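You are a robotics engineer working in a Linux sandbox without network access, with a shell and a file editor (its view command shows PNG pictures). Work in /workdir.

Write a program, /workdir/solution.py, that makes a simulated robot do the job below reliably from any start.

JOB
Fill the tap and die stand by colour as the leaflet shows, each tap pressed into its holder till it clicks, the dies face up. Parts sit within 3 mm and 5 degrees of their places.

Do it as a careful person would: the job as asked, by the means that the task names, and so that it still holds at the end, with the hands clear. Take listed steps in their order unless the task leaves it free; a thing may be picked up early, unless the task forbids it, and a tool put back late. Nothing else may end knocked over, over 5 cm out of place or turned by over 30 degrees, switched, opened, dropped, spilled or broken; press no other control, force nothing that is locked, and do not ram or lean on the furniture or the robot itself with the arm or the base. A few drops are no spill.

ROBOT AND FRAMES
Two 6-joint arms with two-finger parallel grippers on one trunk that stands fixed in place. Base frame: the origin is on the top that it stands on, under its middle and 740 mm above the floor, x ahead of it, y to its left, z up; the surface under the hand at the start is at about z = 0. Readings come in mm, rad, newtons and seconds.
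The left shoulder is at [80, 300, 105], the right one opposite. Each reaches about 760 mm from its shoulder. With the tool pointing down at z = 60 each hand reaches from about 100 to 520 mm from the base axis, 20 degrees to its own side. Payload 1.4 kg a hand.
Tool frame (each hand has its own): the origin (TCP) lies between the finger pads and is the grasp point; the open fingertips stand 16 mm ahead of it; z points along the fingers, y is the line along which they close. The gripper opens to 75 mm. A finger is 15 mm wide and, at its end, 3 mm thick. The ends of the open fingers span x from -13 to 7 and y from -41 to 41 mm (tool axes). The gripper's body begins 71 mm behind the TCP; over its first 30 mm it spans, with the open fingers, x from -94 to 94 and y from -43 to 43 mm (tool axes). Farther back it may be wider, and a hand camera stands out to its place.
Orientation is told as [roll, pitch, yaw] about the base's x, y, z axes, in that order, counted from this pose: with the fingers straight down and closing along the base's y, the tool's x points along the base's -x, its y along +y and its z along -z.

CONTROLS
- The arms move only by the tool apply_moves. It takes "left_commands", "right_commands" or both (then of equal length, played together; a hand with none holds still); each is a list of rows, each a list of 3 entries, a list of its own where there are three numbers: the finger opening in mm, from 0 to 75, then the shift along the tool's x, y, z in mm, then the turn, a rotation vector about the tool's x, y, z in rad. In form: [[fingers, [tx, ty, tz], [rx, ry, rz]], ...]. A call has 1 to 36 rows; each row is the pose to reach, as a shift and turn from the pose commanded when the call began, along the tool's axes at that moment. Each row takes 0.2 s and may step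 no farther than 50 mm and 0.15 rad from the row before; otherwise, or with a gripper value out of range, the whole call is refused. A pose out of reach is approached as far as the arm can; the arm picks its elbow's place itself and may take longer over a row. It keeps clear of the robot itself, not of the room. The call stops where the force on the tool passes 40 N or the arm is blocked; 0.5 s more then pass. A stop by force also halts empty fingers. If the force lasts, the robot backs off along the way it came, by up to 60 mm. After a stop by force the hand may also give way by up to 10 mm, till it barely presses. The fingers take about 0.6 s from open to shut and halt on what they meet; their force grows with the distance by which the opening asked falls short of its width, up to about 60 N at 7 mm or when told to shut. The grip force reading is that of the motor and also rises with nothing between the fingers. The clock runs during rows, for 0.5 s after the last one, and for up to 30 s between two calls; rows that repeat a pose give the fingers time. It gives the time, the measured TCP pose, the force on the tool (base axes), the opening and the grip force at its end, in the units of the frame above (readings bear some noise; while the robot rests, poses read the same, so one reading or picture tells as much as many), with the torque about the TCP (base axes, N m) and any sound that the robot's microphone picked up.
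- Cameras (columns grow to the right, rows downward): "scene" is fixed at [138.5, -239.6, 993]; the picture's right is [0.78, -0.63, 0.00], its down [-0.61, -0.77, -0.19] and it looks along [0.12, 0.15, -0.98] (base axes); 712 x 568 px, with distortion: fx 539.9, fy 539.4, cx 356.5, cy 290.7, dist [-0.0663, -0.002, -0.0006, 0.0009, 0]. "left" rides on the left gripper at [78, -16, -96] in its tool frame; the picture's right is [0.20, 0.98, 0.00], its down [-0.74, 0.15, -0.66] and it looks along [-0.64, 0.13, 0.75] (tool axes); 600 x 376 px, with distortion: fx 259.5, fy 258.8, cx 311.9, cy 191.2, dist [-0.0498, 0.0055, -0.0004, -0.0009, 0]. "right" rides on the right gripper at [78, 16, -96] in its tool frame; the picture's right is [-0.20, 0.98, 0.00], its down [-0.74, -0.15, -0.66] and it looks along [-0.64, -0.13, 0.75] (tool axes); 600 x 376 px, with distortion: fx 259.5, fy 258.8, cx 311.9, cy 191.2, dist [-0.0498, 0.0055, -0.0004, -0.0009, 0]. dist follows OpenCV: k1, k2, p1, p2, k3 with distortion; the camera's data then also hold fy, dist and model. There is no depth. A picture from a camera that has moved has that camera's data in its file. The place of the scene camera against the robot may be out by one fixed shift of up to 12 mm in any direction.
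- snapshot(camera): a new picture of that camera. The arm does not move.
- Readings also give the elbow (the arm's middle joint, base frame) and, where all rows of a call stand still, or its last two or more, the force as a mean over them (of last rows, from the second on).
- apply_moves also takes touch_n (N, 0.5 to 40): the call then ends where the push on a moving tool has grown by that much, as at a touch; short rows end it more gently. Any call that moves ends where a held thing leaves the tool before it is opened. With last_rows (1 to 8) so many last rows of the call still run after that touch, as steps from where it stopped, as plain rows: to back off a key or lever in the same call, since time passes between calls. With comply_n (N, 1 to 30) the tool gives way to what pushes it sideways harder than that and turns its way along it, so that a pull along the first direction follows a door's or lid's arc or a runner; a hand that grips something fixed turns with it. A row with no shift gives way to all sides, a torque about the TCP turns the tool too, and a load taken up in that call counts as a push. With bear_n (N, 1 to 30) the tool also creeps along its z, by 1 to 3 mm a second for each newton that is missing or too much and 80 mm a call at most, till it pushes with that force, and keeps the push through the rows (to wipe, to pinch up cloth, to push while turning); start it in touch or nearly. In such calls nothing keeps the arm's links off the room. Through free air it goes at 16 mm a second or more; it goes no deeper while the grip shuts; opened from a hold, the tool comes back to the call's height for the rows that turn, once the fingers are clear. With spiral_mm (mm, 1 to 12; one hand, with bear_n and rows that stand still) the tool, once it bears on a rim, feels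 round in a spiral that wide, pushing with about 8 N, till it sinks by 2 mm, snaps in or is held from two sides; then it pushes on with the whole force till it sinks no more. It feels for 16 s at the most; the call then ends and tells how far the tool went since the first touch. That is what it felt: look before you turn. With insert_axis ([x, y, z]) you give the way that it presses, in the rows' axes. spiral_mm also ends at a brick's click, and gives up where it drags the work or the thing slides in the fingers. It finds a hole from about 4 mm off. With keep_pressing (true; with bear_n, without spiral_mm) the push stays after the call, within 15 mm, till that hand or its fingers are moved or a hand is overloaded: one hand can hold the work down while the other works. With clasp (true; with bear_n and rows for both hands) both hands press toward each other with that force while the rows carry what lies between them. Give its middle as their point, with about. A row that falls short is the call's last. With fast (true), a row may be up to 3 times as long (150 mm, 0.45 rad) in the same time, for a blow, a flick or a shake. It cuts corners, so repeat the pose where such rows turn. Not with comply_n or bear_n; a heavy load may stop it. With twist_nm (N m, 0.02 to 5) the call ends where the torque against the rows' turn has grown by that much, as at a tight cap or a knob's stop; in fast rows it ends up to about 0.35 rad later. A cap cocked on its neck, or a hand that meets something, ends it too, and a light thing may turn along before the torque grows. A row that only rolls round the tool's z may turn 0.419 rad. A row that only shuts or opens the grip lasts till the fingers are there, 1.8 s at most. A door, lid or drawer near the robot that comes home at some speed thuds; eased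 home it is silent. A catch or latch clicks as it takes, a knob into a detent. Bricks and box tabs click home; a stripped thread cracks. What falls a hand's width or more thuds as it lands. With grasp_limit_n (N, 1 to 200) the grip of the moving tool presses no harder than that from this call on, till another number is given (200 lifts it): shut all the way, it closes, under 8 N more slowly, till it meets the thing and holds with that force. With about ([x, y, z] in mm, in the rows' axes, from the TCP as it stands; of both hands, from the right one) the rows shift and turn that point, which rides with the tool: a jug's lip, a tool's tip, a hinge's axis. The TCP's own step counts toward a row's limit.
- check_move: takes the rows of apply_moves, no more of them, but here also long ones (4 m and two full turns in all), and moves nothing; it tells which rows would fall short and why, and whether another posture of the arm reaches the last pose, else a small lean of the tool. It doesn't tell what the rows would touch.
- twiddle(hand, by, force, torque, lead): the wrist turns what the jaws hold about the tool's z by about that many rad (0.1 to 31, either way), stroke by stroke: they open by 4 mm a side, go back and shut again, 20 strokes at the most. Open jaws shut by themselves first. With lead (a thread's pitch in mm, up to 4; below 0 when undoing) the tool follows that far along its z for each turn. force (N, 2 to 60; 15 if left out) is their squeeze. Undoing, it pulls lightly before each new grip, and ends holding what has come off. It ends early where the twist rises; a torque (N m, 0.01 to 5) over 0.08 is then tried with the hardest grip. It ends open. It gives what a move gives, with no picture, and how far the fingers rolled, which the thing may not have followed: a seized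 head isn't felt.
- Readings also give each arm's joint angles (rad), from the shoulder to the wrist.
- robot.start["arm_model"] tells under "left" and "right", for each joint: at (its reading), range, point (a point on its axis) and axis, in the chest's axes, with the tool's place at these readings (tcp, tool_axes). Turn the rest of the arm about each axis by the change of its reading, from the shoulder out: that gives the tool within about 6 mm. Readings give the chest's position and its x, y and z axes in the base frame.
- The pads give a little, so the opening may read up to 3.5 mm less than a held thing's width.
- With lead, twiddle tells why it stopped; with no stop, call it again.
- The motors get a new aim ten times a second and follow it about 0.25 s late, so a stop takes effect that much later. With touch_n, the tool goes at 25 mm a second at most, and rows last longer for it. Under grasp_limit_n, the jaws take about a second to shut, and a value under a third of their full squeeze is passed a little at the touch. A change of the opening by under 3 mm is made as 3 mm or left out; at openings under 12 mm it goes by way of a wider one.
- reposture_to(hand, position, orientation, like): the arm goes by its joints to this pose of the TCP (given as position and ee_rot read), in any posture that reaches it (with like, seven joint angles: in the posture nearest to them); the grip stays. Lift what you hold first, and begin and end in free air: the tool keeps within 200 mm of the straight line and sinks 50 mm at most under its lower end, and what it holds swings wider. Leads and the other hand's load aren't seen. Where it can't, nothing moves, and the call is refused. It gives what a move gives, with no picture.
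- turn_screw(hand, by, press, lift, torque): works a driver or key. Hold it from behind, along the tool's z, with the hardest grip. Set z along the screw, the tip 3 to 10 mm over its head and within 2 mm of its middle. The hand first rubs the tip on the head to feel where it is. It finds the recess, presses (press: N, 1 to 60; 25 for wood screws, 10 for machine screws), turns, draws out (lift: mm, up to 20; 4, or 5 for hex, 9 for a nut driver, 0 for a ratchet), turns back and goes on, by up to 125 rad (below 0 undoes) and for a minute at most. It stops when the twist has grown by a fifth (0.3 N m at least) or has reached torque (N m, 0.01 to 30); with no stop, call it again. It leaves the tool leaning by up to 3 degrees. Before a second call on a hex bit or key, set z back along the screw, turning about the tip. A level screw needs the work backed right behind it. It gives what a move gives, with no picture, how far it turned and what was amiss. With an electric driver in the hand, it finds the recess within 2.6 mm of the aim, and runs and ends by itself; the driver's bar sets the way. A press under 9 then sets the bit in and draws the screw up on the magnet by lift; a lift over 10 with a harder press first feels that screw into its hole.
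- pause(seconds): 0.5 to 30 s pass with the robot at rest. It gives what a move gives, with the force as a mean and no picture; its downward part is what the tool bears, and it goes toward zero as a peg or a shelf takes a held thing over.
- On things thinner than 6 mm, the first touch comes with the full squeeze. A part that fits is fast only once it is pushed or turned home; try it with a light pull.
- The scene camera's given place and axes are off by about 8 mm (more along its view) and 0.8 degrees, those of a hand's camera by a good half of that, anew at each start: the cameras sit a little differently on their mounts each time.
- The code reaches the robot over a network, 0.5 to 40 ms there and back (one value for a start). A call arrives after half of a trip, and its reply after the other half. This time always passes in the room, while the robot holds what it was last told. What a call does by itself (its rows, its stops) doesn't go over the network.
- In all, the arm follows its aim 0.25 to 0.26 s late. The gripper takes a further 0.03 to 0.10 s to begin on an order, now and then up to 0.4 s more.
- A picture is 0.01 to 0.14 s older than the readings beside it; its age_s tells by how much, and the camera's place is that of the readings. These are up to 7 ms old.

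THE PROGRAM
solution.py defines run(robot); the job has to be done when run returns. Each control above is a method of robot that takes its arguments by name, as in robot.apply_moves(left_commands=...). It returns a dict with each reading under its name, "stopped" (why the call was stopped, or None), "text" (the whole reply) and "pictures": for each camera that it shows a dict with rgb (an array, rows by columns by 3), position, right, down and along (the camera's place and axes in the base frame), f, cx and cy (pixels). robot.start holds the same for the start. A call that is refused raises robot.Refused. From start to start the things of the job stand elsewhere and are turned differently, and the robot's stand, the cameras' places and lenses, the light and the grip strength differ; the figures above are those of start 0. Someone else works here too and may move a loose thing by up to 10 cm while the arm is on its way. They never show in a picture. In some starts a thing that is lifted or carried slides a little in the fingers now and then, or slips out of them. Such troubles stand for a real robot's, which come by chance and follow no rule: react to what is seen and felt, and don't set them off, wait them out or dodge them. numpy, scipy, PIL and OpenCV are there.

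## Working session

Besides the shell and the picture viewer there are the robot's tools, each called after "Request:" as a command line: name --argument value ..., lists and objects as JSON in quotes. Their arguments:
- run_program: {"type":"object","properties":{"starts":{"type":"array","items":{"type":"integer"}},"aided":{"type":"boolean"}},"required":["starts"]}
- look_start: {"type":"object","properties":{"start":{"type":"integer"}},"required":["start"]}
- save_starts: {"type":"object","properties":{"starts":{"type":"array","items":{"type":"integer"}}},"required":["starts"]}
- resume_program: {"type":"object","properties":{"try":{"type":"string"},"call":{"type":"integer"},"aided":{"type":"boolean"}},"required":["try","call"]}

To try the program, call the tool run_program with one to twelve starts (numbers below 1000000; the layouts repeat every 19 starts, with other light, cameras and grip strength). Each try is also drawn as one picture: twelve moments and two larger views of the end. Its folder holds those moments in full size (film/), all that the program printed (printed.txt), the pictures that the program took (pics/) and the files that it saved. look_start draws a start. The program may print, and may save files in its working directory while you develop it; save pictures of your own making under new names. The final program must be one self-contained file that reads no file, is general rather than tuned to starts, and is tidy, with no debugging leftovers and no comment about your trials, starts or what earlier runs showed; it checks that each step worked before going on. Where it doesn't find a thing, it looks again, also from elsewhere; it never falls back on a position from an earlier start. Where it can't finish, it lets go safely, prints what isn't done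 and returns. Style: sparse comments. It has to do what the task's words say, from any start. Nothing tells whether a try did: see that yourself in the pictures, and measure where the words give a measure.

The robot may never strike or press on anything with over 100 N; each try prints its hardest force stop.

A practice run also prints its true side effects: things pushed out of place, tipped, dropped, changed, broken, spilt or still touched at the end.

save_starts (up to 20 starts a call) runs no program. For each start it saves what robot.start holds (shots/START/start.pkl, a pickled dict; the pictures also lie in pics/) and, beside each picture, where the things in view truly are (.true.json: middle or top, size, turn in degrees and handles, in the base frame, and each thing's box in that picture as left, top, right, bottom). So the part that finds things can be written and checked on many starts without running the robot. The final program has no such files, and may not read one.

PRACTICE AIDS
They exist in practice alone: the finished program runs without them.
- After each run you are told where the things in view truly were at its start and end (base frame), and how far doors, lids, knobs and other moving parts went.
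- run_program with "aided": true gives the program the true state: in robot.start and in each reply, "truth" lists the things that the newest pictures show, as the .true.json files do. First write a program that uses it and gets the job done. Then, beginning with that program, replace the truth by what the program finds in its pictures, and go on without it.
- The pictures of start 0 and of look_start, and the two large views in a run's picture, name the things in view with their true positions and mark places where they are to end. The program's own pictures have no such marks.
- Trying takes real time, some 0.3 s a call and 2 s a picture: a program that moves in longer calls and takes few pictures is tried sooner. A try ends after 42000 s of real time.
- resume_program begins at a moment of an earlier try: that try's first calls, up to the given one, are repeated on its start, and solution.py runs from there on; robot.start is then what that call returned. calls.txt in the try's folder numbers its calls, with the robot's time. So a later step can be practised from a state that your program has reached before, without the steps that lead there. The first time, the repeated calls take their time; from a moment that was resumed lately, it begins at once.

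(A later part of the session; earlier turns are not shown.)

```bash
cd /workdir && sed -n 1820,2241p solution.py
```

```text
    def read_face(self, die):
        """Notes which way up a die lies after a fall: only its face is engraved."""
        bench, T, marks = self.bench, self.bench.things[die].T, []
        T = T if upright(T) else die.turned_over(T)
        for turns in self.SIDES:
            for view in self.glance(at(T, UP * die.height), turns, (180, 220, 270)):
                fit = bench.match(view, die, T, 8, bench.leeway(die, T))
                if bench.sure(fit) and fit.shown > 0.7:
                    marks.append(die.lettering(view, fit.T))
        if marks and np.mean(marks, 0).max() > 0.045:
            self.fallen.discard(die)
            bench.things[die] = Thing(die, T)
        elif marks:
            self.done.discard(die)
            bench.things[die] = Thing(die, die.turned_over(T))

    def in_hand(self, view, level=False):
        """The held part's pose; it can only shift and turn in the plane of the pads."""
        arm, (shape, held) = self.arm, self.held
        G = arm.T @ pose(None, PAD)

        def fit(T, shift, turn):
            S = np.kron(np.eye(2), T[:3, :3].T) @ rigid_sensitivity(G, T[:3, 3])
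            # A holder's black stub is left out, as it merges with the hole behind it.
            sleeve = [(Plinth, T @ flat(0, 0, -8))] * isinstance(shape, Holder)
            return Fit(view, shape, T, S @ np.diag(np.square([0.01, turn, 0.01, shift, 0.5, shift])) @ S.T, sleeve, (4, 3, 2))

        best = stayed = fit(arm.T @ held, 0.8, 0.012)
        if stayed.support < 0.87:
            # A tap's turn hardly shows from here; it is left to the other hand's camera.
            turns, spread = ((0,), 0.025) if level or isinstance(shape, Tap) else ((0, 0.12, -0.12, 0.25, -0.25, 0.4, -0.4), 0.08)
            turned = (G @ pose(rot([0, turn, 0])) @ inv(G) @ arm.T @ held for turn in turns)
            shifts = disc(12, 1.0)[:, [0, 2, 1]] @ G[:3, :3].T
            slid = max((fit(best_shift(view, shape, T, shifts), 3, spread) for T in turned), key=lambda f: f.count * f.support)
            gain = 1.0 if slid.support > max(0.8, stayed.support + 0.08) else 1.15 if slid.support > 0.68 else 1.7
            if slid.count > gain * stayed.count + 3 and self.bench.sure(slid):
                best = slid
        if best is not stayed:
            self.held = shape, inv(arm.T) @ best.T
        return inv(arm.T) @ best.T if self.bench.sure(best) else held

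    def sight_seat(self):
        """From one picture: the middle of the seat's rim, and the held part's pose."""
        bench, arm, shape = self.bench, self.arm, self.held[0]
        view = bench.look(arm, self.held)
        held = self.in_hand(view)
        carried = [(shape, arm.T @ held)]
        fit = bench.match(view, bench.stand.shape, bench.stand.T, 0, [0.005] * 3 + [2, 2, 1.5], bench.others(None) + carried)
        stand = fit.T if fit.support > 0.6 and fit.count > 15 else bench.stand.T
        rim = at(stand, shape.place + UP * shape.depth)
        if isinstance(shape, Tap):
            holder = bench.shapes[4 + shape.colour]
            seat = stand @ flat(*holder.place)
            fit = bench.match(view, holder, seat, 0, (0.01, 0.01, 0.01, 0.8, 0.8, 0.4), bench.others(holder) + carried)
            seat = fit.T if bench.sure(fit) else seat
            rim = at(seat, UP * holder.height)
            if self.witness:
                held = self.second_sight(holder, seat, held, view.eye)
        return rim, held

    def second_sight(self, holder, seat, held, eye):
        """The other hand's camera tells what the carrying hand's cannot: how far away the tap is from it, and how it leans."""
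        bench, shape, T = self.bench, self.held[0], self.arm.T @ held
        view = bench.picture(self.witness)
        fit = bench.match(view, holder, seat, 6, (0.003, 0.003, 0.003, 3, 3, 2), bench.others(holder) + [(shape, T)])
        if fit.support < 0.45 or fit.count < 15:
            return held
        view.T = shifted(view.T, seat[:3, 3] - fit.T[:3, 3])
        ring, others = UP * shape.ring, bench.others(shape)
        ray, across = unit(at(T, ring) - eye), self.arm.T[:3, 1]

        def turned(turn):
            start = pose(rot(across * turn), at(T, ring)) @ shifted(T, -at(T, ring))
            axes = start[:3, :3].T @ np.c_[ray, across]
            S = np.c_[np.r_[0, 0, 0, 3 * axes[:, 0]], 0.02 * np.r_[axes[:, 1], cross(ring, axes[:, 1])]]
            start = best_shift(view, shape, start, np.linspace(-9, 9, 19)[:, None] * ray, others)
            fit = Fit(view, shape, start, S @ S.T + np.diag(np.square([0.002] * 3 + [0.1, 0.1, 0.6])), others, (3, 2, 2))
            return fit.support - 0.06 * bool(turn) - 0.1 * abs(turn), fit

        fit = max(map(turned, [0] + [s * turn for turn in np.arange(0.08, 0.4, 0.04) for s in (1, -1)]), key=lambda f: f[0])[1]
        if fit.support < 0.5 or fit.count < 10:
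            return held
        shift = ray * ((at(fit.T, ring) - at(T, ring)) @ ray)
        self.held = shape, inv(self.arm.T) @ shifted(fit.T, at(T, ring) + shift - at(fit.T, ring))
        return self.held[1]

    def seated(self, view, shape):
        """Whether a picture shows a part in its place; None where it cannot tell."""
        bench = self.bench
        fit = bench.match(view, bench.stand.shape, bench.stand.T, 0, [0.005] * 3 + [2, 2, 1.5])
        home = (fit.T if fit.support > 0.6 and fit.count > 15 else bench.stand.T) @ flat(*shape.place)
        lean = 0.05 if isinstance(shape, Die) else 0.015
        fit = bench.match(view, shape, home, 3, (lean, lean, 0.005, 1.5, 1.5, 1.5))
        aside, tilt = norm(cross(fit.T[:3, 3] - home[:3, 3], unit(view.eye - home[:3, 3]))), angle(fit.T[:3, 2], home[:3, 2])
        if fit.shown < 0.3:
            return None
        return bool(fit.support > 0.45 and aside < (3 if isinstance(shape, Tap) else 2.2) and tilt < 3.2)

    def verify(self, arm, shape):
        """Whether a part sits in its place; a doubtful picture is outvoted by two others."""
        votes = [self.seated(self.bench.look(arm), shape)]
        for turns in ((0, 20, -20), (45, -45, 30, -30, 0)):
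            if votes == [True] or votes.count(False) == 2:
                break
            middle = at(self.bench.home(shape), UP * shape.height / 2)
            if self.visit(arm, self.planner.vantages(arm, middle, (45, 55, 38), (180, 220, 270), turns)):
                votes.append(self.seated(self.bench.look(arm), shape))
        if votes.count(True) > votes.count(False):
            self.done.add(shape)
            self.bench.things[shape] = Thing(shape, self.bench.home(shape))
        else:
            self.done.discard(shape)
            self.bench.forget(shape)

    def inspect(self):
        """Looks the filled stand over, and goes close to any part that does not show in its place."""
        bench, unseen = self.bench, set(self.done)
        arm = min(bench.arms, key=lambda arm: norm(bench.stand.T[:2, 3] - arm.chain.base))
        self.park(self.other(arm))
        for y in (70, -70):
            if self.visit(arm, self.planner.vantages(arm, at(bench.stand.T, (20, y, 40)), (42, 50, 58), (230, 270, 310))):
                view = bench.look(arm)
                unseen = {shape for shape in unseen if not self.seated(view, shape)}
        for shape in sorted(unseen, key=bench.shapes.index):
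            self.verify(arm, shape)

    # ------------------------------------------------------------ handling

    def pick(self, shape, move):
        bench, arm = self.bench, move.arm
        self.park(self.other(arm))
        arm.opening = opening(shape, move.held)
        try:
            self.travel(arm, backed(move.grasp, Planner.APPROACH))
        except Snag:
            self.planner.failed.append(move.grasp)
            raise
        fit = self.spot(arm, shape, 20)
        if not bench.sure(fit):
            bench.forget(shape)
            self.planner.failed.append(move.grasp)
        if not bench.sure(fit) or norm((move.grasp @ move.held - fit.T)[:2, 3]) > 8:
            raise Snag("the part is not where it was")
        try:
            T = self.close_on(shape, move, fit.T)
        except Snag:
            self.planner.failed.append(move.grasp)
            self.withdraw(arm, shape, move.held)
            raise
        # The fingers have centred the part and set it square.
        held = inv(arm.T) @ T
        point, free = (UP * shape.height / 2, (0, 1, 0)) if endwise(held) else (at(inv(held), PAD) * UP, (1, 0, 1))
        R = turn_onto(held[:3, 2], held[:3, 2] * free) @ held[:3, :3]
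        self.arm, self.held = arm, (shape, pose(R, at(held, point) * (1, 0, 1) - R @ point))
        bench.forget(shape)
        view = bench.look(arm, self.held)
        self.held = shape, self.in_hand(view, abs(T[2, 2]) > 0.99)
        arm.load, arm.clicked = (shape.weight, at(self.held[1], UP * shape.height / 2)), False
        arm.doubt = np.maximum(arm.doubt, 0.4)
        arm.slide(shifted(arm.T, UP * self.planner.lift(shape, T)), 8)

    def close_on(self, shape, move, T):
        """Brings the fingers round a part by sight and shuts them; gives the part's pose as last seen."""
        arm, planned = move.arm, move.grasp @ move.held

        def grasp():
            R = turn_onto(planned[:3, 2], T[:3, 2]) if lying(T) else np.eye(3)
            return shape.grasp(T, rot(UP * rotvec(R)[2]) @ move.grasp[:3, :3])

        for turn, back in enumerate((14, 0, 0, 0)):
            if turn < 2:
                arm.slide(backed(grasp(), back))
            if not back:
                arm.settle(PAD, at(grasp(), PAD), 1.6, 1.3)
            fit = self.spot(arm, shape, 6)
            if fit.support < 0.2 < fit.shown:
                self.bench.forget(shape)
                raise Snag("the part is not where it was")
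            T = fit.T if self.bench.sure(fit) else T
            miss = at(grasp(), PAD) - at(arm.T, PAD)
            if not back and norm(miss[:2]) < 2.6 + 0.4 * turn and abs(miss[2]) < 1.6 + 0.4 * turn:
                break
        else:
            raise Snag("the fingers do not get round the part")
        if lying(T) and at(grasp(), PAD)[2] < 10:
            arm.dip(PAD, at(grasp(), PAD)[2] - 3)
        arm.grip(0)
        if not -4.5 - 2 * (shape.radius - shape.slim) * lying(T) < arm.gap - shape.span(move.held) < 2:
            raise Snag("the grasp missed")
        return T

    def withdraw(self, arm, shape, held):
        arm.follow([arm.q], free=False)
        arm.grip(opening(shape, held))
        arm.doubt = np.maximum(arm.doubt, 0.4)
        arm.slide(backed(arm.T, Planner.APPROACH))

    def put(self, target):
        """Carries the held part to a target and lets go; tells whether it should now be in its place."""
        bench, arm, shape, home = self.bench, self.arm, self.held[0], False

        def placing():
            cost, G = self.planner.placing(arm, *self.held, target)
            if not np.isfinite(cost):
                raise Snag("no way to set the part down")
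            return G

        self.travel(arm, shifted(placing(), UP * self.planner.lift(shape, target)))
        if bench.on_stand(target[:3, 3]):
            try:
                home = self.insert()
            except Snag:
                home = isinstance(shape, Tap) and arm.clicked
                if not home:
                    raise
        else:
            held = self.held[1]
            self.in_hand(bench.look(arm, self.held))
            if self.held[1] is not held:
                self.travel(arm, shifted(placing(), UP * Planner.HOVER))
            foot = self.held[1][:3, 3]
            arm.slide(shifted(arm.T, target[:3, 3] + 6 * UP - at(arm.T, foot)))
            for z in (2, 6):
                arm.dip(foot, target[2, 3] - z)
            target = shifted(target, (at(arm.T, foot) - target[:3, 3]) * (1, 1, 0))
        held, self.held, arm.load = self.held[1], None, None
        self.clicked = self.clicked | {shape} if arm.clicked else self.clicked - {shape}
        bench.things[shape] = Thing(shape, target)
        self.withdraw(arm, shape, held)
        return home

    def levelled(self, held, p):
        """The tool's pose, turned as little as need be, that holds the part upright with its foot at p."""
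        R = turn_onto(self.arm.T[:3, :3] @ held[:3, 2], UP) @ self.arm.T[:3, :3]
        return pose(R, p - R @ held[:3, 3])

    def align(self, offset):
        """Brings the part's foot just over its seat, by sight."""
        arm = self.arm
        for turn in range(6):
            rim, held = self.sight_seat()
            foot = held[:3, 3]
            along = arm.descent(foot)
            goal = rim + offset + 4.5 * along
            miss, tilt = goal - at(arm.T, foot), angle((arm.T @ held)[:3, 2], UP)
            aside = norm(miss - along * miss[2])
            if tilt > 6:
                raise Snag("the part has turned in the fingers")
            if aside < 0.6 + 0.2 * turn and abs(miss[2]) < 3.5 and tilt < 2.5:
                return rim, held
            if norm(miss) > 6 or tilt > 2:
                arm.slide(self.levelled(held, goal + UP))
            arm.settle(foot, goal, 0.5, 2.5, along)
        raise Snag("the part cannot be brought over its seat")

    def call_witness(self):
        """Brings the other hand's camera to see the held tap from the side."""
        other, own = self.other(self.arm), unit((self.arm.T @ self.arm.mount)[:2, 2])
        poses = self.planner.vantages(other, self.bench.home(self.held[0])[:3, 3] + UP * 45, (38, 48, 30), (250, 300, 370, 450))
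        if self.visit(other, (T for T in poses if abs(unit((T @ other.mount)[:2, 2]) @ own) < 0.8)):
            self.witness = other

    def dismiss_witness(self):
        self.witness = None
        self.park(self.other(self.arm))

    def insert(self):
        """Sets the held part into its seat; tells whether it is home, which a tap held aslant is not yet."""
        arm, shape = self.arm, self.held[0]
        ahead = unit((arm.T @ arm.mount)[:3, 2] * (1, 1, 0))
        for attempt in range(len(self.OFFSETS)):
            if isinstance(shape, Tap) and not self.witness:
                self.call_witness()
            forward, sideways = self.OFFSETS[self.aims[shape] % len(self.OFFSETS)]
            self.aims[shape] += 1
            rim, held = self.align((forward * ahead + sideways * cross(UP, ahead)) * (0.6 if isinstance(shape, Die) else 1))
            foot = held[:3, 3]
            if isinstance(shape, Die):
                if self.nest(rim, held, attempt >= 2):
                    return True
            elif self.enter(rim, foot) and self.sink(rim, held):
                if isinstance(shape, Holder) or held[2, 2] > -0.8:
                    return isinstance(shape, Holder) or arm.clicked
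                if self.click(foot):
                    return True
            arm.follow([arm.q], free=False)
            arm.slide(shifted(arm.T, UP * (rim[2] + 7 - at(arm.T, foot)[2])))
        raise Snag("the part does not go in")

    def nest(self, rim, held, anyway):
        """Lowers a die till it is felt to be in its pocket; where the fingertips would hide that, only till it touches."""
        arm, foot = self.arm, held[:3, 3]
        room = at(arm.T, PAD)[2] - toe(np.arctan2(-held[0, 2], -held[2, 2])) - at(arm.T, foot)[2]
        for z in (-5, -9, -12):
            arm.dip(foot, rim[2] + z)
            off = at(arm.T, foot) - rim
            if off[2] < 1 and (anyway or room < 3.2) or z < -5 and off[2] < -2.2:
                return True
            if norm(off[:2]) > 3.5:
                break
        return False

    def enter(self, rim, foot):
        """Lowers a holder or tap, and tells whether it went past the rim."""
        arm = self.arm
        for z in (-5, -9, -12):
            arm.dip(foot, rim[2] + z)
            if z < -5 and at(arm.T, foot)[2] < rim[2] - 4.5:
                return True
        arm.press(foot, 0, 7)
        return at(arm.T, foot)[2] < rim[2] - 5.5

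    def sink(self, rim, held):
        """Leads a holder or tap down its hole, and tells whether it got deep enough."""
        arm, foot = self.arm, held[:3, 3]
        self.dismiss_witness()
        for depth in (12, 19, 24, 24):
            arm.slide(self.levelled(held, rim - UP * depth), 4, free=False)
            if depth > 20 and at(arm.T, foot)[2] < rim[2] - 16:
                return True
        return arm.clicked

    def click(self, point):
        """Presses ever harder until the tap is heard to click."""
        arm, force = self.arm, 0
        while force < 36 and not arm.clicked:
            arm.press(point, force, max(force + 4.4, 10))
            force = max(force + 4.4, 10)
        if force:
            arm.press(point, force, 0)
        return arm.clicked

    # ------------------------------------------------------------ the order of work

    def lose(self):
        shape, held = self.held
        self.bench.last_seen[shape] = at(self.arm.T, held[:3, 3])
        self.fallen.add(shape)
        self.held = self.witness = self.arm.load = None

    def recover(self):
        """Notes a part that has slipped out, or lifts a held one out of contact."""
        arm = self.arm
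        if self.held and arm.gap < 3:
            self.lose()
        elif self.held:
            self.dismiss_witness()
            with contextlib.suppress(Snag):
                arm.slide(shifted(arm.T, UP * np.clip(70 - at(arm.T, self.held[1][:3, 3])[2], 0, 25)), 8)

    def abandon(self):
        """Lowers the held part straight down and lets go of it."""
        arm, (shape, held) = self.arm, self.held
        with contextlib.suppress(Snag):
            T = arm.T @ held
            arm.slide(shifted(arm.T, UP * min(Stand.height * self.bench.on_stand(T[:3, 3]) - shape.lowest(T), 0)), 6, free=False)
        self.lose()
        with contextlib.suppress(Snag):
            self.withdraw(arm, shape, held)

    def fill(self, shape, dearest):
        """Brings one part to its place in as many moves as it takes, unless the next move costs too much."""
        bench, move, target, snags = self.bench, None, None, 0
        for attempt in itertools.count():
            try:
                if not self.held:
                    if shape not in bench.things and not self.search(shape):
                        return
                    if isinstance(shape, Die) and shape in self.fallen and not lying(bench.things[shape].T):
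                        self.read_face(shape)
                    if shape in self.done or attempt > 12:
                        return
                    bench.explain()
                    move = self.planner.choose(shape)
                    if move.cost >= dearest:
                        return
                    target, snags = move.target, 0
                    self.pick(shape, move)
                elif snags > 2:
                    target = self.planner.spare(self.arm, *self.held) if snags < 5 else None
                if target is None:
                    self.planner.failed.append(move.grasp)
                    self.abandon()
                elif self.put(target):
                    self.verify(self.arm, shape)
            except Snag as snag:
                snags, self.troubles[shape] = snags + 1, f" ({snag})"
                self.recover()

    def work(self):
        bench = self.bench
        if not any(bench.survey() for _ in range(2)):
            return
        dies, holders, taps = bench.shapes[:4], bench.shapes[4:8], bench.shapes[8:]
        for _ in range(2):
            # Awkward parts wait till their neighbours of the same step are out of the way.
            for shapes, dearest in itertools.product((dies, holders, taps), (12, np.inf)):
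                for shape in shapes:
                    if shape not in self.done and (shape not in taps or holders[shape.colour] in self.done):
                        self.fill(shape, dearest)
            self.inspect()
            if len(self.done) == len(bench.shapes):
                return

    def finish(self):
        """Lets go of anything still held, and takes both hands clear."""
        if self.held:
            self.abandon()
        for arm in self.bench.arms * 2 if self.bench.stand else ():
            self.park(arm)
        left = [shape.name + self.troubles.get(shape, "") for shape in self.bench.shapes if shape not in self.done]
        print("Not done: " + ", ".join(left) if left else "All dies, holders and taps are in place.")


def run(robot):
    job = Job(robot)
    try:
        with contextlib.suppress(Snag):
            job.work()
    finally:
        job.finish()
```

Request:
run_program --starts '[408,409,410,411]'

```text
start 408: the program ran to its end; ended at 708 s after 513 calls; force stops 0; side effects: none; picture: runs/033_start408/film.png
truly, at the start (base frame, mm): yellow tap holder middle [331.0, -399.0, 23.0], turned 94.0 degrees; yellow banded die middle [495.0, 239.0, 6.0], turned -157.0 degrees; red tap holder middle [484.0, -196.0, 23.0], turned -39.0 degrees; red banded die middle [388.0, 130.0, 7.0], turned 88.0 degrees; green tap holder middle [226.0, -376.0, 23.0], turned 49.0 degrees; green banded die middle [457.0, 151.0, 9.0], turned -87.0 degrees; blue tap holder middle [493.0, -388.0, 23.0], turned -32.0 degrees; blue banded die middle [211.0, 180.0, 11.0], turned 167.0 degrees; yellow ringed tap middle [370.0, 62.0, 49.0], turned -87.0 degrees; red ringed tap middle [240.0, 55.0, 54.0], turned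 -87.0 degrees; green ringed tap middle [435.0, 66.0, 61.0], turned -87.0 degrees; blue ringed tap middle [305.0, 58.0, 64.0], turned -87.0 degrees; knurled nut middle [357.0, 388.0, 86.0], turned -90.0 degrees; scrap tray middle [357.0, 261.0, 15.0], turned -90.0 degrees; chaser middle [333.0, 409.0, 45.0], turned -135.0 degrees; pipe guide middle [357.0, 433.0, 77.0], turned -90.0 degrees
truly, at the end (base frame, mm): yellow tap holder middle [407.0, -50.0, 29.0], turned -48.0 degrees; yellow banded die middle [347.0, -50.0, 27.0], turned 102.0 degrees; red tap holder middle [407.0, -115.0, 29.0], turned -49.0 degrees; red banded die middle [347.0, -115.0, 29.0], turned 25.0 degrees; green tap holder middle [407.0, -182.0, 29.0], turned -2.0 degrees; green banded die middle [347.0, -182.0, 31.0], turned -170.0 degrees; blue tap holder middle [407.0, -254.0, 29.0], turned -58.0 degrees; blue banded die middle [347.0, -254.0, 33.0], turned 42.0 degrees; yellow ringed tap middle [407.0, -50.0, 72.0], turned -88.0 degrees; red ringed tap middle [407.0, -115.0, 77.0], turned -133.0 degrees; green ringed tap middle [407.0, -182.0, 84.0], turned -112.0 degrees; blue ringed tap middle [407.0, -254.0, 87.0], turned -141.0 degrees; knurled nut middle [357.0, 388.0, 86.0], turned -90.0 degrees; pipe guide middle [357.0, 433.0, 77.0], turned -90.0 degrees; die head cover middle [357.0, 433.0, 71.0], turned -90.0 degrees; scrap tray middle [357.0, 261.0, 15.0], turned -90.0 degrees
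All dies, holders and taps are in place.

start 409: the program ran to its end; ended at 682 s after 466 calls; force stops 0; side effects: none; picture: runs/033_start409/film.png
truly, at the start (base frame, mm): yellow tap holder middle [328.0, -430.0, 23.0], turned -158.0 degrees; yellow banded die middle [526.0, -21.0, 6.0], turned 164.0 degrees; red tap holder middle [585.0, -405.0, 23.0], turned -6.0 degrees; red banded die middle [299.0, 68.0, 7.0], turned -9.0 degrees; green tap holder middle [154.0, -330.0, 23.0], turned 20.0 degrees; green banded die middle [412.0, 89.0, 9.0], turned -102.0 degrees; blue tap holder middle [446.0, -428.0, 23.0], turned -121.0 degrees; blue banded die middle [211.0, 96.0, 11.0], turned 150.0 degrees; yellow ringed tap middle [402.0, 6.0, 49.0], turned -90.0 degrees; red ringed tap middle [272.0, 6.0, 54.0], turned -90.0 degrees; green ringed tap middle [467.0, 6.0, 61.0], turned -90.0 degrees; blue ringed tap middle [337.0, 6.0, 64.0], turned -90.0 degrees; knurled nut middle [357.0, 338.0, 86.0], turned -90.0 degrees; chaser middle [381.0, 359.0, 45.0], turned -45.0 degrees; pipe guide middle [357.0, 383.0, 77.0], turned -90.0 degrees; die head cover middle [357.0, 383.0, 71.0], turned -90.0 degrees
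truly, at the end (base frame, mm): yellow tap holder middle [407.0, -100.0, 29.0], turned -75.0 degrees; yellow banded die middle [347.0, -100.0, 27.0], turned 89.0 degrees; red tap holder middle [407.0, -165.0, 29.0], turned 28.0 degrees; red banded die middle [347.0, -165.0, 29.0], turned -77.0 degrees; green tap holder middle [407.0, -232.0, 29.0], turned 33.0 degrees; green banded die middle [347.0, -232.0, 31.0], turned -88.0 degrees; blue tap holder middle [407.0, -304.0, 29.0], turned -151.0 degrees; blue banded die middle [347.0, -304.0, 33.0], turned 43.0 degrees; yellow ringed tap middle [407.0, -100.0, 72.0], turned -90.0 degrees; red ringed tap middle [407.0, -165.0, 77.0], turned -151.0 degrees; green ringed tap middle [407.0, -232.0, 84.0], turned -115.0 degrees; blue ringed tap middle [407.0, -304.0, 87.0], turned -139.0 degrees; pipe guide middle [357.0, 383.0, 77.0], turned -90.0 degrees; die head cover middle [357.0, 383.0, 71.0], turned -90.0 degrees; chaser middle [381.0, 407.0, 45.0], turned 45.0 degrees; scrap tray middle [357.0, 211.0, 15.0], turned -90.0 degrees
All dies, holders and taps are in place.

start 410: the program ran to its end; ended at 718 s after 525 calls; force stops 0; side effects: none; picture: runs/033_start410/film.png
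truly, at the start (base frame, mm): yellow tap holder middle [254.0, -361.0, 23.0], turned -48.0 degrees; yellow banded die middle [582.0, 79.0, 6.0], turned -24.0 degrees; red tap holder middle [480.0, -307.0, 23.0], turned -113.0 degrees; red banded die middle [302.0, 73.0, 7.0], turned -90.0 degrees; green tap holder middle [343.0, -440.0, 23.0], turned -101.0 degrees; green banded die middle [491.0, 96.0, 9.0], turned -64.0 degrees; blue tap holder middle [488.0, -433.0, 23.0], turned 98.0 degrees; blue banded die middle [155.0, 47.0, 11.0], turned 101.0 degrees; yellow ringed tap middle [402.0, 6.0, 49.0], turned -90.0 degrees; red ringed tap middle [272.0, 6.0, 54.0], turned -90.0 degrees; green ringed tap middle [467.0, 6.0, 61.0], turned -90.0 degrees; blue ringed tap middle [337.0, 6.0, 64.0], turned -90.0 degrees; knurled nut middle [357.0, 338.0, 86.0], turned -90.0 degrees; pipe guide middle [357.0, 383.0, 77.0], turned -90.0 degrees; die head cover middle [357.0, 383.0, 71.0], turned -90.0 degrees; chaser middle [333.0, 359.0, 45.0], turned -135.0 degrees
truly, at the end (base frame, mm): yellow tap holder middle [407.0, -100.0, 29.0], turned -36.0 degrees; yellow banded die middle [347.0, -100.0, 27.0], turned -13.0 degrees; red tap holder middle [407.0, -165.0, 29.0], turned -138.0 degrees; red banded die middle [347.0, -165.0, 29.0], turned -158.0 degrees; green tap holder middle [407.0, -232.0, 29.0], turned 101.0 degrees; green banded die middle [347.0, -232.0, 31.0], turned 125.0 degrees; blue tap holder middle [407.0, -304.0, 29.0], turned 174.0 degrees; blue banded die middle [347.0, -304.0, 33.0], turned -22.0 degrees; yellow ringed tap middle [407.0, -100.0, 72.0], turned -89.0 degrees; red ringed tap middle [407.0, -165.0, 77.0], turned -150.0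 degrees; green ringed tap middle [407.0, -232.0, 84.0], turned -114.0 degrees; blue ringed tap middle [407.0, -304.0, 87.0], turned -139.0 degrees; knurled nut middle [357.0, 338.0, 86.0], turned -90.0 degrees; pipe guide middle [357.0, 383.0, 77.0], turned -90.0 degrees; chaser middle [333.0, 359.0, 45.0], turned -135.0 degrees; die head cover middle [357.0, 383.0, 71.0], turned -90.0 degrees
All dies, holders and taps are in place.

start 411: the program ran to its end; ended at 652 s after 501 calls; force stops 0; side effects: none; picture: runs/033_start411/film.png
truly, at the start (base frame, mm): yellow tap holder middle [221.0, -611.0, 23.0], turned 133.0 degrees; yellow banded die middle [528.0, -105.0, 6.0], turned -128.0 degrees; red tap holder middle [484.0, -591.0, 23.0], turned 113.0 degrees; red banded die middle [286.0, -110.0, 7.0], turned 42.0 degrees; green tap holder middle [125.0, -453.0, 23.0], turned -135.0 degrees; green banded die middle [404.0, -111.0, 9.0], turned -94.0 degrees; blue tap holder middle [347.0, -615.0, 23.0], turned 85.0 degrees; blue banded die middle [149.0, -135.0, 11.0], turned -131.0 degrees; yellow ringed tap middle [400.0, -197.0, 49.0], turned -92.0 degrees; red ringed tap middle [270.0, -192.0, 54.0], turned -92.0 degrees; green ringed tap middle [465.0, -199.0, 61.0], turned -92.0 degrees; blue ringed tap middle [335.0, -194.0, 64.0], turned -92.0 degrees; knurled nut middle [357.0, 228.0, 86.0], turned -90.0 degrees; pipe guide middle [357.0, 183.0, 77.0], turned -90.0 degrees; die head cover middle [357.0, 183.0, 71.0], turned -90.0 degrees; draining block middle [368.0, -196.0, 14.0], turned -92.0 degrees
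truly, at the end (base frame, mm): yellow tap holder middle [407.0, -300.0, 29.0], turned -138.0 degrees; yellow banded die middle [347.0, -300.0, 27.0], turned 45.0 degrees; red tap holder middle [406.0, -365.0, 29.0], turned 113.0 degrees; red banded die middle [347.0, -365.0, 29.0], turned -12.0 degrees; green tap holder middle [407.0, -432.0, 29.0], turned -73.0 degrees; green banded die middle [347.0, -432.0, 31.0], turned -136.0 degrees; blue tap holder middle [407.0, -504.0, 29.0], turned 53.0 degrees; blue banded die middle [347.0, -504.0, 33.0], turned 127.0 degrees; yellow ringed tap middle [407.0, -300.0, 72.0], turned -147.0 degrees; red ringed tap middle [406.0, -365.0, 77.0], turned -106.0 degrees; green ringed tap middle [407.0, -432.0, 84.0], turned -128.0 degrees; blue ringed tap middle [407.0, -504.0, 87.0], turned -147.0 degrees; pipe guide middle [357.0, 183.0, 77.0], turned -90.0 degrees; die head cover middle [357.0, 183.0, 71.0], turned -90.0 degrees; knurled nut middle [357.0, 138.0, 86.0], turned -90.0 degrees; draining block middle [368.0, -195.0, 14.0], turned -92.0 degrees
All dies, holders and taps are in place.
```

View /workdir/runs/033_start411/film.png

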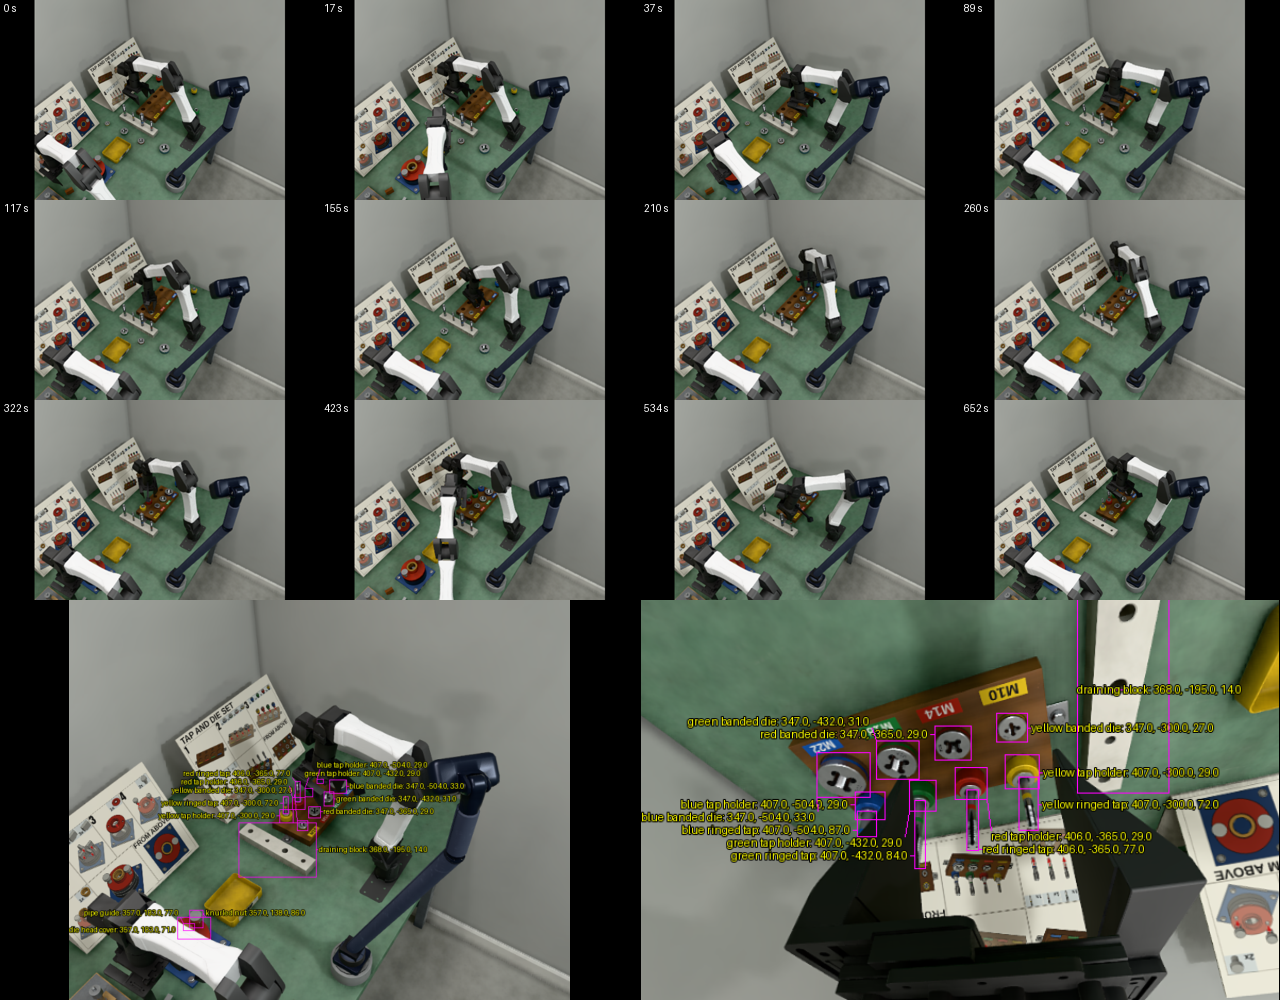

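```bash
cd /workdir; ls runs/033_start411 runs/033_start411/film; head -c 1500 runs/033_start411/calls.txt; grep -c -i -E "click|snap" runs/033_start4*/calls.txt; grep -i -E "thud|left the tool|slip" runs/033_start4*/calls.txt | cut -c1-250 | head; cat dev/n.sh; cat dev/drops.py
```

```text
runs/033_start411:
calls.txt
film
film.png
pics
printed.txt
solution.py

runs/033_start411/film:
00_0s.png
01_17s.png
02_37s.png
03_89s.png
04_117s.png
05_155s.png
06_210s.png
07_260s.png
08_322s.png
09_423s.png
10_534s.png
11_652s.png
1 2.2 s apply_moves
2 2.2 s snapshot
3 5.2 s apply_moves
4 5.2 s snapshot
5 8.2 s apply_moves
6 8.2 s snapshot
7 8.3 s snapshot
8 10.5 s apply_moves
9 10.5 s snapshot
10 14.3 s apply_moves
11 14.3 s snapshot
12 17.3 s apply_moves
13 17.3 s snapshot
14 17.3 s snapshot
15 20.4 s apply_moves
16 20.4 s snapshot
17 25.3 s apply_moves
18 25.4 s snapshot
19 28.3 s apply_moves
20 28.3 s snapshot
21 28.4 s snapshot
22 30.6 s apply_moves
23 30.6 s snapshot
24 33.6 s apply_moves
25 33.6 s snapshot
26 36.6 s apply_moves
27 36.6 s snapshot
28 36.6 s snapshot
29 38.8 s apply_moves
30 38.9 s snapshot
31 42.6 s apply_moves
32 42.6 s snapshot
33 45.6 s apply_moves
34 45.6 s snapshot
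35 45.7 s snapshot
36 48.8 s apply_moves
37 48.8 s snapshot
38 53.8 s apply_moves
39 53.8 s snapshot
40 57.0 s apply_moves
41 57.0 s snapshot
42 57.0 s snapshot
43 88.8 s apply_moves
44 94.8 s apply_moves
45 94.9 s snapshot
46 96.8 s apply_moves
47 96.9 s snapshot
48 98.2 s apply_moves
49 99.1 s apply_moves
50 99.1 s snapshot
51 100.9 s apply_moves
52 100.9 s snapshot
53 102.2 s apply_moves
54 110.7 s apply_moves
55 111.5 s apply_moves
56 111.5 s snapshot
57 112.6 s apply_moves
58 113.5 s apply_moves
59 114.5 s apply_moves
60 114.5 s snapshot
61 115.7 s apply_moves
62 116.6 s apply_moves
63 117.5 s apply_moves
64 118.6 s apply_moves
65 120.2 s apply_moves
66 120.2 s snapshot
67 123.8 s apply_moves
68 123.8 s snapshot
69 127.4 s apply_moves
70 127.4 s snapshot
71 134.0 s apply_moves
72 134.0 s snapshot
73 135.6 s aruns/033_start408/calls.txt:155
runs/033_start409/calls.txt:145
runs/033_start410/calls.txt:156
runs/033_start411/calls.txt:140
#!/bin/sh
awk -v a=$2 -v b=$3 '$1>=a && $1<=b' /workdir/runs/$1/notes.txt | grep -v -e pulse -e ' stand ' -e 'witness holder' -e ' holder [01]' | sed 's/  */ /g; s/np.float64//g; s/array//g' | cut -c1-${4:-130}
import glob,re,sys
for f in sorted(glob.glob('/workdir/runs/%s*/notes.txt'%sys.argv[1])):
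    L=open(f).read().split('\n'); print('==',f.split('/')[-2]); cur=None; ev={}; lasttrue={}
    for l in L:
        m=re.match(r'\s*(\d+) (\w+) (die|holder|tap) (left|right) \(yaw (\S+) tilt (\S+)\) (\S+) \[(.*)\]',l)
        if m: cur=m[2]+' '+m[3]; ev.setdefault(cur,[]).append('%s:%s%s/%s c%s>%s'%(m[1],m[4][0],m[5],m[6],m[7],','.join(str(round(float(x))) for x in m[8].split())))
        m=re.match(r'\s*(\d+) DROP',l)
        if m: ev[cur].append('DROP@'+m[1])
        if 'left the tool' in l: ev[cur].append('SLIP')
        m=re.match(r'\s*(\d+) SNAG (.*)',l)
        if m and cur and not ev[cur][-1].startswith(('DROP','SLIP')): ev[cur].append('!'+m[2].replace('the ','')[:22])
        m=re.match(r'\s*(\d+)\s+found \[(.*)\] (\d+)',l)
        if m: pend='F%s(%s t%s)'%(m[1],','.join(str(round(float(x))) for x in m[2].split()),m[3]); fl=m[1]; ev.setdefault('?',[]).append(pend)
        m=re.match(r'\s*(\d+)\s+TRUE (\w+) (?:banded |tap |ringed )(\w+) \[(.*)\] tilt (\d+)',l)
        if m:
            k=m[2]+' '+m[3]; t='T(%s t%s)'%(m[4].replace('.0','').replace(' ',''),m[5])
            if ev.get('?'): ev.setdefault(k,[]).append(ev['?'].pop())
            if lasttrue.get(k)!=t: ev.setdefault(k,[]).append(t); lasttrue[k]=t
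    for k,e in ev.items():
        if any(x.startswith(('DROP','SLIP')) for x in e) or k=='?' and e: print(' ',k+':',' '.join(e)[:int(sys.argv[2]) if len(sys.argv)>2 else 600])
```

Request:
run_program --starts '[412,413,414,415,416,417]'

```text
start 412: the program ran to its end; ended at 611 s after 461 calls; force stops 0; side effects: none; picture: runs/034_start412/film.png
truly, at the start (base frame, mm): yellow tap holder middle [334.0, -374.0, 23.0], turned 25.0 degrees; yellow banded die middle [526.0, 75.0, 6.0], turned -61.0 degrees; red tap holder middle [484.0, -220.0, 23.0], turned 6.0 degrees; red banded die middle [372.0, 81.0, 7.0], turned -126.0 degrees; green tap holder middle [245.0, -314.0, 23.0], turned 23.0 degrees; green banded die middle [448.0, 78.0, 9.0], turned -88.0 degrees; blue tap holder middle [492.0, -365.0, 23.0], turned -115.0 degrees; blue banded die middle [163.0, -25.0, 11.0], turned 43.0 degrees; yellow ringed tap middle [383.0, 9.0, 49.0], turned -89.0 degrees; red ringed tap middle [253.0, 8.0, 54.0], turned -89.0 degrees; green ringed tap middle [448.0, 10.0, 61.0], turned -89.0 degrees; blue ringed tap middle [318.0, 8.0, 64.0], turned -89.0 degrees; knurled nut middle [357.0, 338.0, 86.0], turned -90.0 degrees; pipe guide middle [357.0, 383.0, 77.0], turned -90.0 degrees; die head cover middle [357.0, 383.0, 71.0], turned -90.0 degrees; chaser middle [381.0, 407.0, 45.0], turned 45.0 degrees
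truly, at the end (base frame, mm): yellow tap holder middle [407.0, -100.0, 29.0], turned 118.0 degrees; yellow banded die middle [347.0, -100.0, 27.0], turned -41.0 degrees; red tap holder middle [407.0, -165.0, 29.0], turned 52.0 degrees; red banded die middle [347.0, -165.0, 29.0], turned 173.0 degrees; green tap holder middle [407.0, -232.0, 29.0], turned 11.0 degrees; green banded die middle [347.0, -232.0, 31.0], turned -158.0 degrees; blue tap holder middle [407.0, -304.0, 29.0], turned -107.0 degrees; blue banded die middle [347.0, -304.0, 33.0], turned 7.0 degrees; yellow ringed tap middle [407.0, -100.0, 72.0], turned -91.0 degrees; red ringed tap middle [407.0, -165.0, 77.0], turned -157.0 degrees; green ringed tap middle [407.0, -232.0, 84.0], turned -116.0 degrees; blue ringed tap middle [407.0, -304.0, 87.0], turned -141.0 degrees; draining block middle [351.0, 9.0, 14.0], turned -90.0 degrees; tap set leaflet middle [648.0, -195.0, 133.0], turned -89.0 degrees; die head leaflet middle [666.0, 328.0, 133.0], turned -90.0 degrees
All dies, holders and taps are in place.

start 413: the program ran to its end; ended at 796 s after 526 calls; force stops 0; side effects: none; picture: runs/034_start413/film.png
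truly, at the start (base frame, mm): yellow tap holder middle [428.0, -390.0, 23.0], turned -25.0 degrees; yellow banded die middle [496.0, 104.0, 6.0], turned -132.0 degrees; red tap holder middle [513.0, -453.0, 23.0], turned -42.0 degrees; red banded die middle [230.0, 89.0, 7.0], turned -36.0 degrees; green tap holder middle [238.0, -251.0, 23.0], turned -147.0 degrees; green banded die middle [430.0, 82.0, 9.0], turned -103.0 degrees; blue tap holder middle [265.0, -404.0, 23.0], turned 118.0 degrees; blue banded die middle [108.0, 27.0, 11.0], turned -20.0 degrees; yellow ringed tap middle [437.0, 9.0, 49.0], turned -89.0 degrees; red ringed tap middle [307.0, 7.0, 54.0], turned -89.0 degrees; green ringed tap middle [502.0, 9.0, 61.0], turned -89.0 degrees; blue ringed tap middle [372.0, 8.0, 64.0], turned -89.0 degrees; knurled nut middle [357.0, 338.0, 86.0], turned -90.0 degrees; chaser middle [381.0, 359.0, 45.0], turned -45.0 degrees; pipe guide middle [357.0, 383.0, 77.0], turned -90.0 degrees; die head cover middle [357.0, 383.0, 71.0], turned -90.0 degrees
truly, at the end (base frame, mm): yellow tap holder middle [407.0, -100.0, 29.0], turned 31.0 degrees; yellow banded die middle [347.0, -100.0, 27.0], turned 162.0 degrees; red tap holder middle [407.0, -165.0, 29.0], turned 39.0 degrees; red banded die middle [347.0, -165.0, 29.0], turned -87.0 degrees; green tap holder middle [407.0, -232.0, 29.0], turned -128.0 degrees; green banded die middle [347.0, -232.0, 31.0], turned -148.0 degrees; blue tap holder middle [407.0, -304.0, 29.0], turned 152.0 degrees; blue banded die middle [347.0, -304.0, 33.0], turned -41.0 degrees; yellow ringed tap middle [407.0, -100.0, 72.0], turned -86.0 degrees; red ringed tap middle [407.0, -165.0, 77.0], turned -144.0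 degrees; green ringed tap middle [407.0, -232.0, 84.0], turned -110.0 degrees; blue ringed tap middle [407.0, -304.0, 87.0], turned -135.0 degrees; knurled nut middle [357.0, 338.0, 86.0], turned -90.0 degrees; pipe guide middle [357.0, 383.0, 77.0], turned -90.0 degrees; die head cover middle [357.0, 383.0, 71.0], turned -90.0 degrees; knurled nut middle [357.0, 428.0, 86.0], turned -90.0 degrees
All dies, holders and taps are in place.

start 414: the program ran to its end; ended at 1292 s after 760 calls; force stops 0; side effects: none; picture: runs/034_start414/film.png
truly, at the start (base frame, mm): yellow tap holder middle [163.0, -246.0, 23.0], turned -96.0 degrees; yellow banded die middle [466.0, 190.0, 6.0], turned 85.0 degrees; red tap holder middle [437.0, -343.0, 23.0], turned 8.0 degrees; red banded die middle [280.0, 145.0, 7.0], turned -102.0 degrees; green tap holder middle [279.0, -352.0, 23.0], turned -157.0 degrees; green banded die middle [383.0, 155.0, 9.0], turned -84.0 degrees; blue tap holder middle [431.0, -265.0, 23.0], turned -86.0 degrees; blue banded die middle [44.0, 110.0, 11.0], turned 98.0 degrees; yellow ringed tap middle [323.0, 63.0, 49.0], turned -94.0 degrees; red ringed tap middle [193.0, 72.0, 54.0], turned -94.0 degrees; green ringed tap middle [388.0, 59.0, 61.0], turned -94.0 degrees; blue ringed tap middle [258.0, 68.0, 64.0], turned -94.0 degrees; knurled nut middle [307.0, 388.0, 86.0], turned -90.0 degrees; scrap tray middle [307.0, 261.0, 15.0], turned -90.0 degrees; chaser middle [331.0, 409.0, 45.0], turned -45.0 degrees; pipe guide middle [307.0, 433.0, 77.0], turned -90.0 degrees
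truly, at the end (base frame, mm): yellow tap holder middle [357.0, -49.0, 29.0], turned -135.0 degrees; yellow banded die middle [297.0, -50.0, 27.0], turned 52.0 degrees; red tap holder middle [357.0, -115.0, 29.0], turned 73.0 degrees; red banded die middle [296.0, -115.0, 29.0], turned -136.0 degrees; green tap holder middle [126.0, -344.0, 19.0], turned -29.0 degrees; green banded die middle [297.0, -182.0, 31.0], turned -160.0 degrees; blue tap holder middle [357.0, -254.0, 29.0], turned 170.0 degrees; blue banded die middle [297.0, -254.0, 33.0], turned 93.0 degrees; yellow ringed tap middle [357.0, -49.0, 72.0], turned -114.0 degrees; red ringed tap middle [357.0, -115.0, 77.0], turned -134.0 degrees; green ringed tap middle [388.0, 59.0, 61.0], turned -94.0 degrees; blue ringed tap middle [357.0, -254.0, 87.0], turned -148.0 degrees; knurled nut middle [307.0, 388.0, 86.0], turned -90.0 degrees; pipe guide middle [307.0, 433.0, 77.0], turned -90.0 degrees; die head cover middle [307.0, 433.0, 71.0], turned -90.0 degrees; chaser middle [331.0, 409.0, 45.0], turned -45.0 degrees
Not done: green holder (the arm was stopped), green tap

start 415: the program ran to its end; ended at 610 s after 441 calls; force stops 0; side effects: none; picture: runs/034_start415/film.png
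truly, at the start (base frame, mm): yellow tap holder middle [238.0, -354.0, 23.0], turned -124.0 degrees; yellow banded die middle [492.0, 187.0, 6.0], turned 35.0 degrees; red tap holder middle [561.0, -396.0, 23.0], turned -4.0 degrees; red banded die middle [312.0, 104.0, 7.0], turned -93.0 degrees; green tap holder middle [228.0, -181.0, 23.0], turned -46.0 degrees; green banded die middle [426.0, 86.0, 9.0], turned 55.0 degrees; blue tap holder middle [484.0, -243.0, 23.0], turned 114.0 degrees; blue banded die middle [113.0, 54.0, 11.0], turned -170.0 degrees; yellow ringed tap middle [368.0, -8.0, 49.0], turned -95.0 degrees; red ringed tap middle [239.0, 3.0, 54.0], turned -95.0 degrees; green ringed tap middle [433.0, -14.0, 61.0], turned -95.0 degrees; blue ringed tap middle [304.0, -3.0, 64.0], turned -95.0 degrees; knurled nut middle [357.0, 338.0, 86.0], turned -90.0 degrees; pipe guide middle [357.0, 383.0, 77.0], turned -90.0 degrees; die head cover middle [357.0, 383.0, 71.0], turned -90.0 degrees; chaser middle [381.0, 407.0, 45.0], turned 45.0 degrees
truly, at the end (base frame, mm): yellow tap holder middle [407.0, -100.0, 29.0], turned -64.0 degrees; yellow banded die middle [347.0, -100.0, 27.0], turned -18.0 degrees; red tap holder middle [407.0, -165.0, 29.0], turned 54.0 degrees; red banded die middle [347.0, -165.0, 29.0], turned -17.0 degrees; green tap holder middle [407.0, -232.0, 29.0], turned -108.0 degrees; green banded die middle [347.0, -231.0, 31.0], turned 70.0 degrees; blue tap holder middle [407.0, -304.0, 29.0], turned 70.0 degrees; blue banded die middle [347.0, -304.0, 33.0], turned 154.0 degrees; yellow ringed tap middle [407.0, -100.0, 72.0], turned -120.0 degrees; red ringed tap middle [407.0, -165.0, 77.0], turned -149.0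 degrees; green ringed tap middle [407.0, -232.0, 84.0], turned -121.0 degrees; blue ringed tap middle [407.0, -304.0, 87.0], turned -148.0 degrees; knurled nut middle [357.0, 338.0, 86.0], turned -90.0 degrees; die head cover middle [357.0, 383.0, 71.0], turned -90.0 degrees; scrap tray middle [357.0, 211.0, 15.0], turned -90.0 degrees; draining block middle [336.0, -5.0, 14.0], turned -95.0 degrees
All dies, holders and taps are in place.

start 416: the program ran to its end; ended at 722 s after 520 calls; force stops 0; side effects: none; picture: runs/034_start416/film.png
truly, at the start (base frame, mm): yellow tap holder middle [344.0, -419.0, 23.0], turned -1.0 degrees; yellow banded die middle [663.0, 6.0, 6.0], turned -27.0 degrees; red tap holder middle [493.0, -341.0, 23.0], turned 150.0 degrees; red banded die middle [346.0, 85.0, 7.0], turned -70.0 degrees; green tap holder middle [207.0, -247.0, 23.0], turned 82.0 degrees; green banded die middle [540.0, 35.0, 9.0], turned -71.0 degrees; blue tap holder middle [486.0, -436.0, 23.0], turned 61.0 degrees; blue banded die middle [154.0, 183.0, 11.0], turned 77.0 degrees; yellow ringed tap middle [321.0, 1.0, 49.0], turned -83.0 degrees; red ringed tap middle [192.0, -16.0, 54.0], turned -83.0 degrees; green ringed tap middle [385.0, 9.0, 61.0], turned -83.0 degrees; blue ringed tap middle [256.0, -8.0, 64.0], turned -83.0 degrees; knurled nut middle [357.0, 338.0, 86.0], turned -90.0 degrees; pipe guide middle [357.0, 383.0, 77.0], turned -90.0 degrees; die head cover middle [357.0, 383.0, 71.0], turned -90.0 degrees; chaser middle [381.0, 407.0, 45.0], turned 45.0 degrees
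truly, at the end (base frame, mm): yellow tap holder middle [407.0, -100.0, 29.0], turned 16.0 degrees; yellow banded die middle [347.0, -100.0, 27.0], turned -44.0 degrees; red tap holder middle [407.0, -165.0, 29.0], turned -158.0 degrees; red banded die middle [347.0, -165.0, 29.0], turned -62.0 degrees; green tap holder middle [407.0, -232.0, 29.0], turned 61.0 degrees; green banded die middle [347.0, -232.0, 31.0], turned -57.0 degrees; blue tap holder middle [407.0, -304.0, 29.0], turned 150.0 degrees; blue banded die middle [347.0, -304.0, 33.0], turned -14.0 degrees; yellow ringed tap middle [407.0, -100.0, 72.0], turned -90.0 degrees; red ringed tap middle [407.0, -165.0, 77.0], turned -154.0 degrees; green ringed tap middle [407.0, -232.0, 84.0], turned -114.0 degrees; blue ringed tap middle [407.0, -304.0, 87.0], turned -140.0 degrees; knurled nut middle [357.0, 338.0, 86.0], turned -90.0 degrees; pipe guide middle [357.0, 383.0, 77.0], turned -90.0 degrees; die head cover middle [357.0, 383.0, 71.0], turned -90.0 degrees; scrap tray middle [357.0, 211.0, 15.0], turned -90.0 degrees
All dies, holders and taps are in place.

start 417: the program ran to its end; ended at 615 s after 459 calls; force stops 0; side effects: none; picture: runs/034_start417/film.png
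truly, at the start (base frame, mm): yellow tap holder middle [468.0, -377.0, 23.0], turned -54.0 degrees; yellow banded die middle [569.0, 30.0, 6.0], turned -23.0 degrees; red tap holder middle [526.0, -246.0, 23.0], turned -111.0 degrees; red banded die middle [333.0, 94.0, 7.0], turned -91.0 degrees; green tap holder middle [210.0, -144.0, 23.0], turned 149.0 degrees; green banded die middle [432.0, 94.0, 9.0], turned 100.0 degrees; blue tap holder middle [380.0, -418.0, 23.0], turned -110.0 degrees; blue banded die middle [230.0, 126.0, 11.0], turned 152.0 degrees; yellow ringed tap middle [361.0, 13.0, 49.0], turned -83.0 degrees; red ringed tap middle [232.0, -4.0, 54.0], turned -83.0 degrees; green ringed tap middle [426.0, 21.0, 61.0], turned -83.0 degrees; blue ringed tap middle [297.0, 4.0, 64.0], turned -83.0 degrees; knurled nut middle [357.0, 338.0, 86.0], turned -90.0 degrees; pipe guide middle [357.0, 383.0, 77.0], turned -90.0 degrees; die head cover middle [357.0, 383.0, 71.0], turned -90.0 degrees; chaser middle [381.0, 407.0, 45.0], turned 45.0 degrees
truly, at the end (base frame, mm): yellow tap holder middle [407.0, -100.0, 29.0], turned -1.0 degrees; yellow banded die middle [347.0, -101.0, 27.0], turned -105.0 degrees; red tap holder middle [407.0, -165.0, 29.0], turned -61.0 degrees; red banded die middle [347.0, -165.0, 29.0], turned -74.0 degrees; green tap holder middle [406.0, -232.0, 29.0], turned 89.0 degrees; green banded die middle [347.0, -232.0, 31.0], turned -14.0 degrees; blue tap holder middle [407.0, -304.0, 29.0], turned -101.0 degrees; blue banded die middle [347.0, -304.0, 33.0], turned 46.0 degrees; yellow ringed tap middle [407.0, -100.0, 72.0], turned -87.0 degrees; red ringed tap middle [407.0, -165.0, 77.0], turned -145.0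 degrees; green ringed tap middle [406.0, -232.0, 84.0], turned -112.0 degrees; blue ringed tap middle [407.0, -304.0, 87.0], turned -136.0 degrees; die head cover middle [357.0, 383.0, 71.0], turned -90.0 degrees; scrap tray middle [357.0, 211.0, 15.0], turned -90.0 degrees; draining block middle [329.0, 9.0, 14.0], turned -83.0 degrees; die head leaflet middle [666.0, 328.0, 133.0], turned -90.0 degrees
All dies, holders and taps are in place.
```

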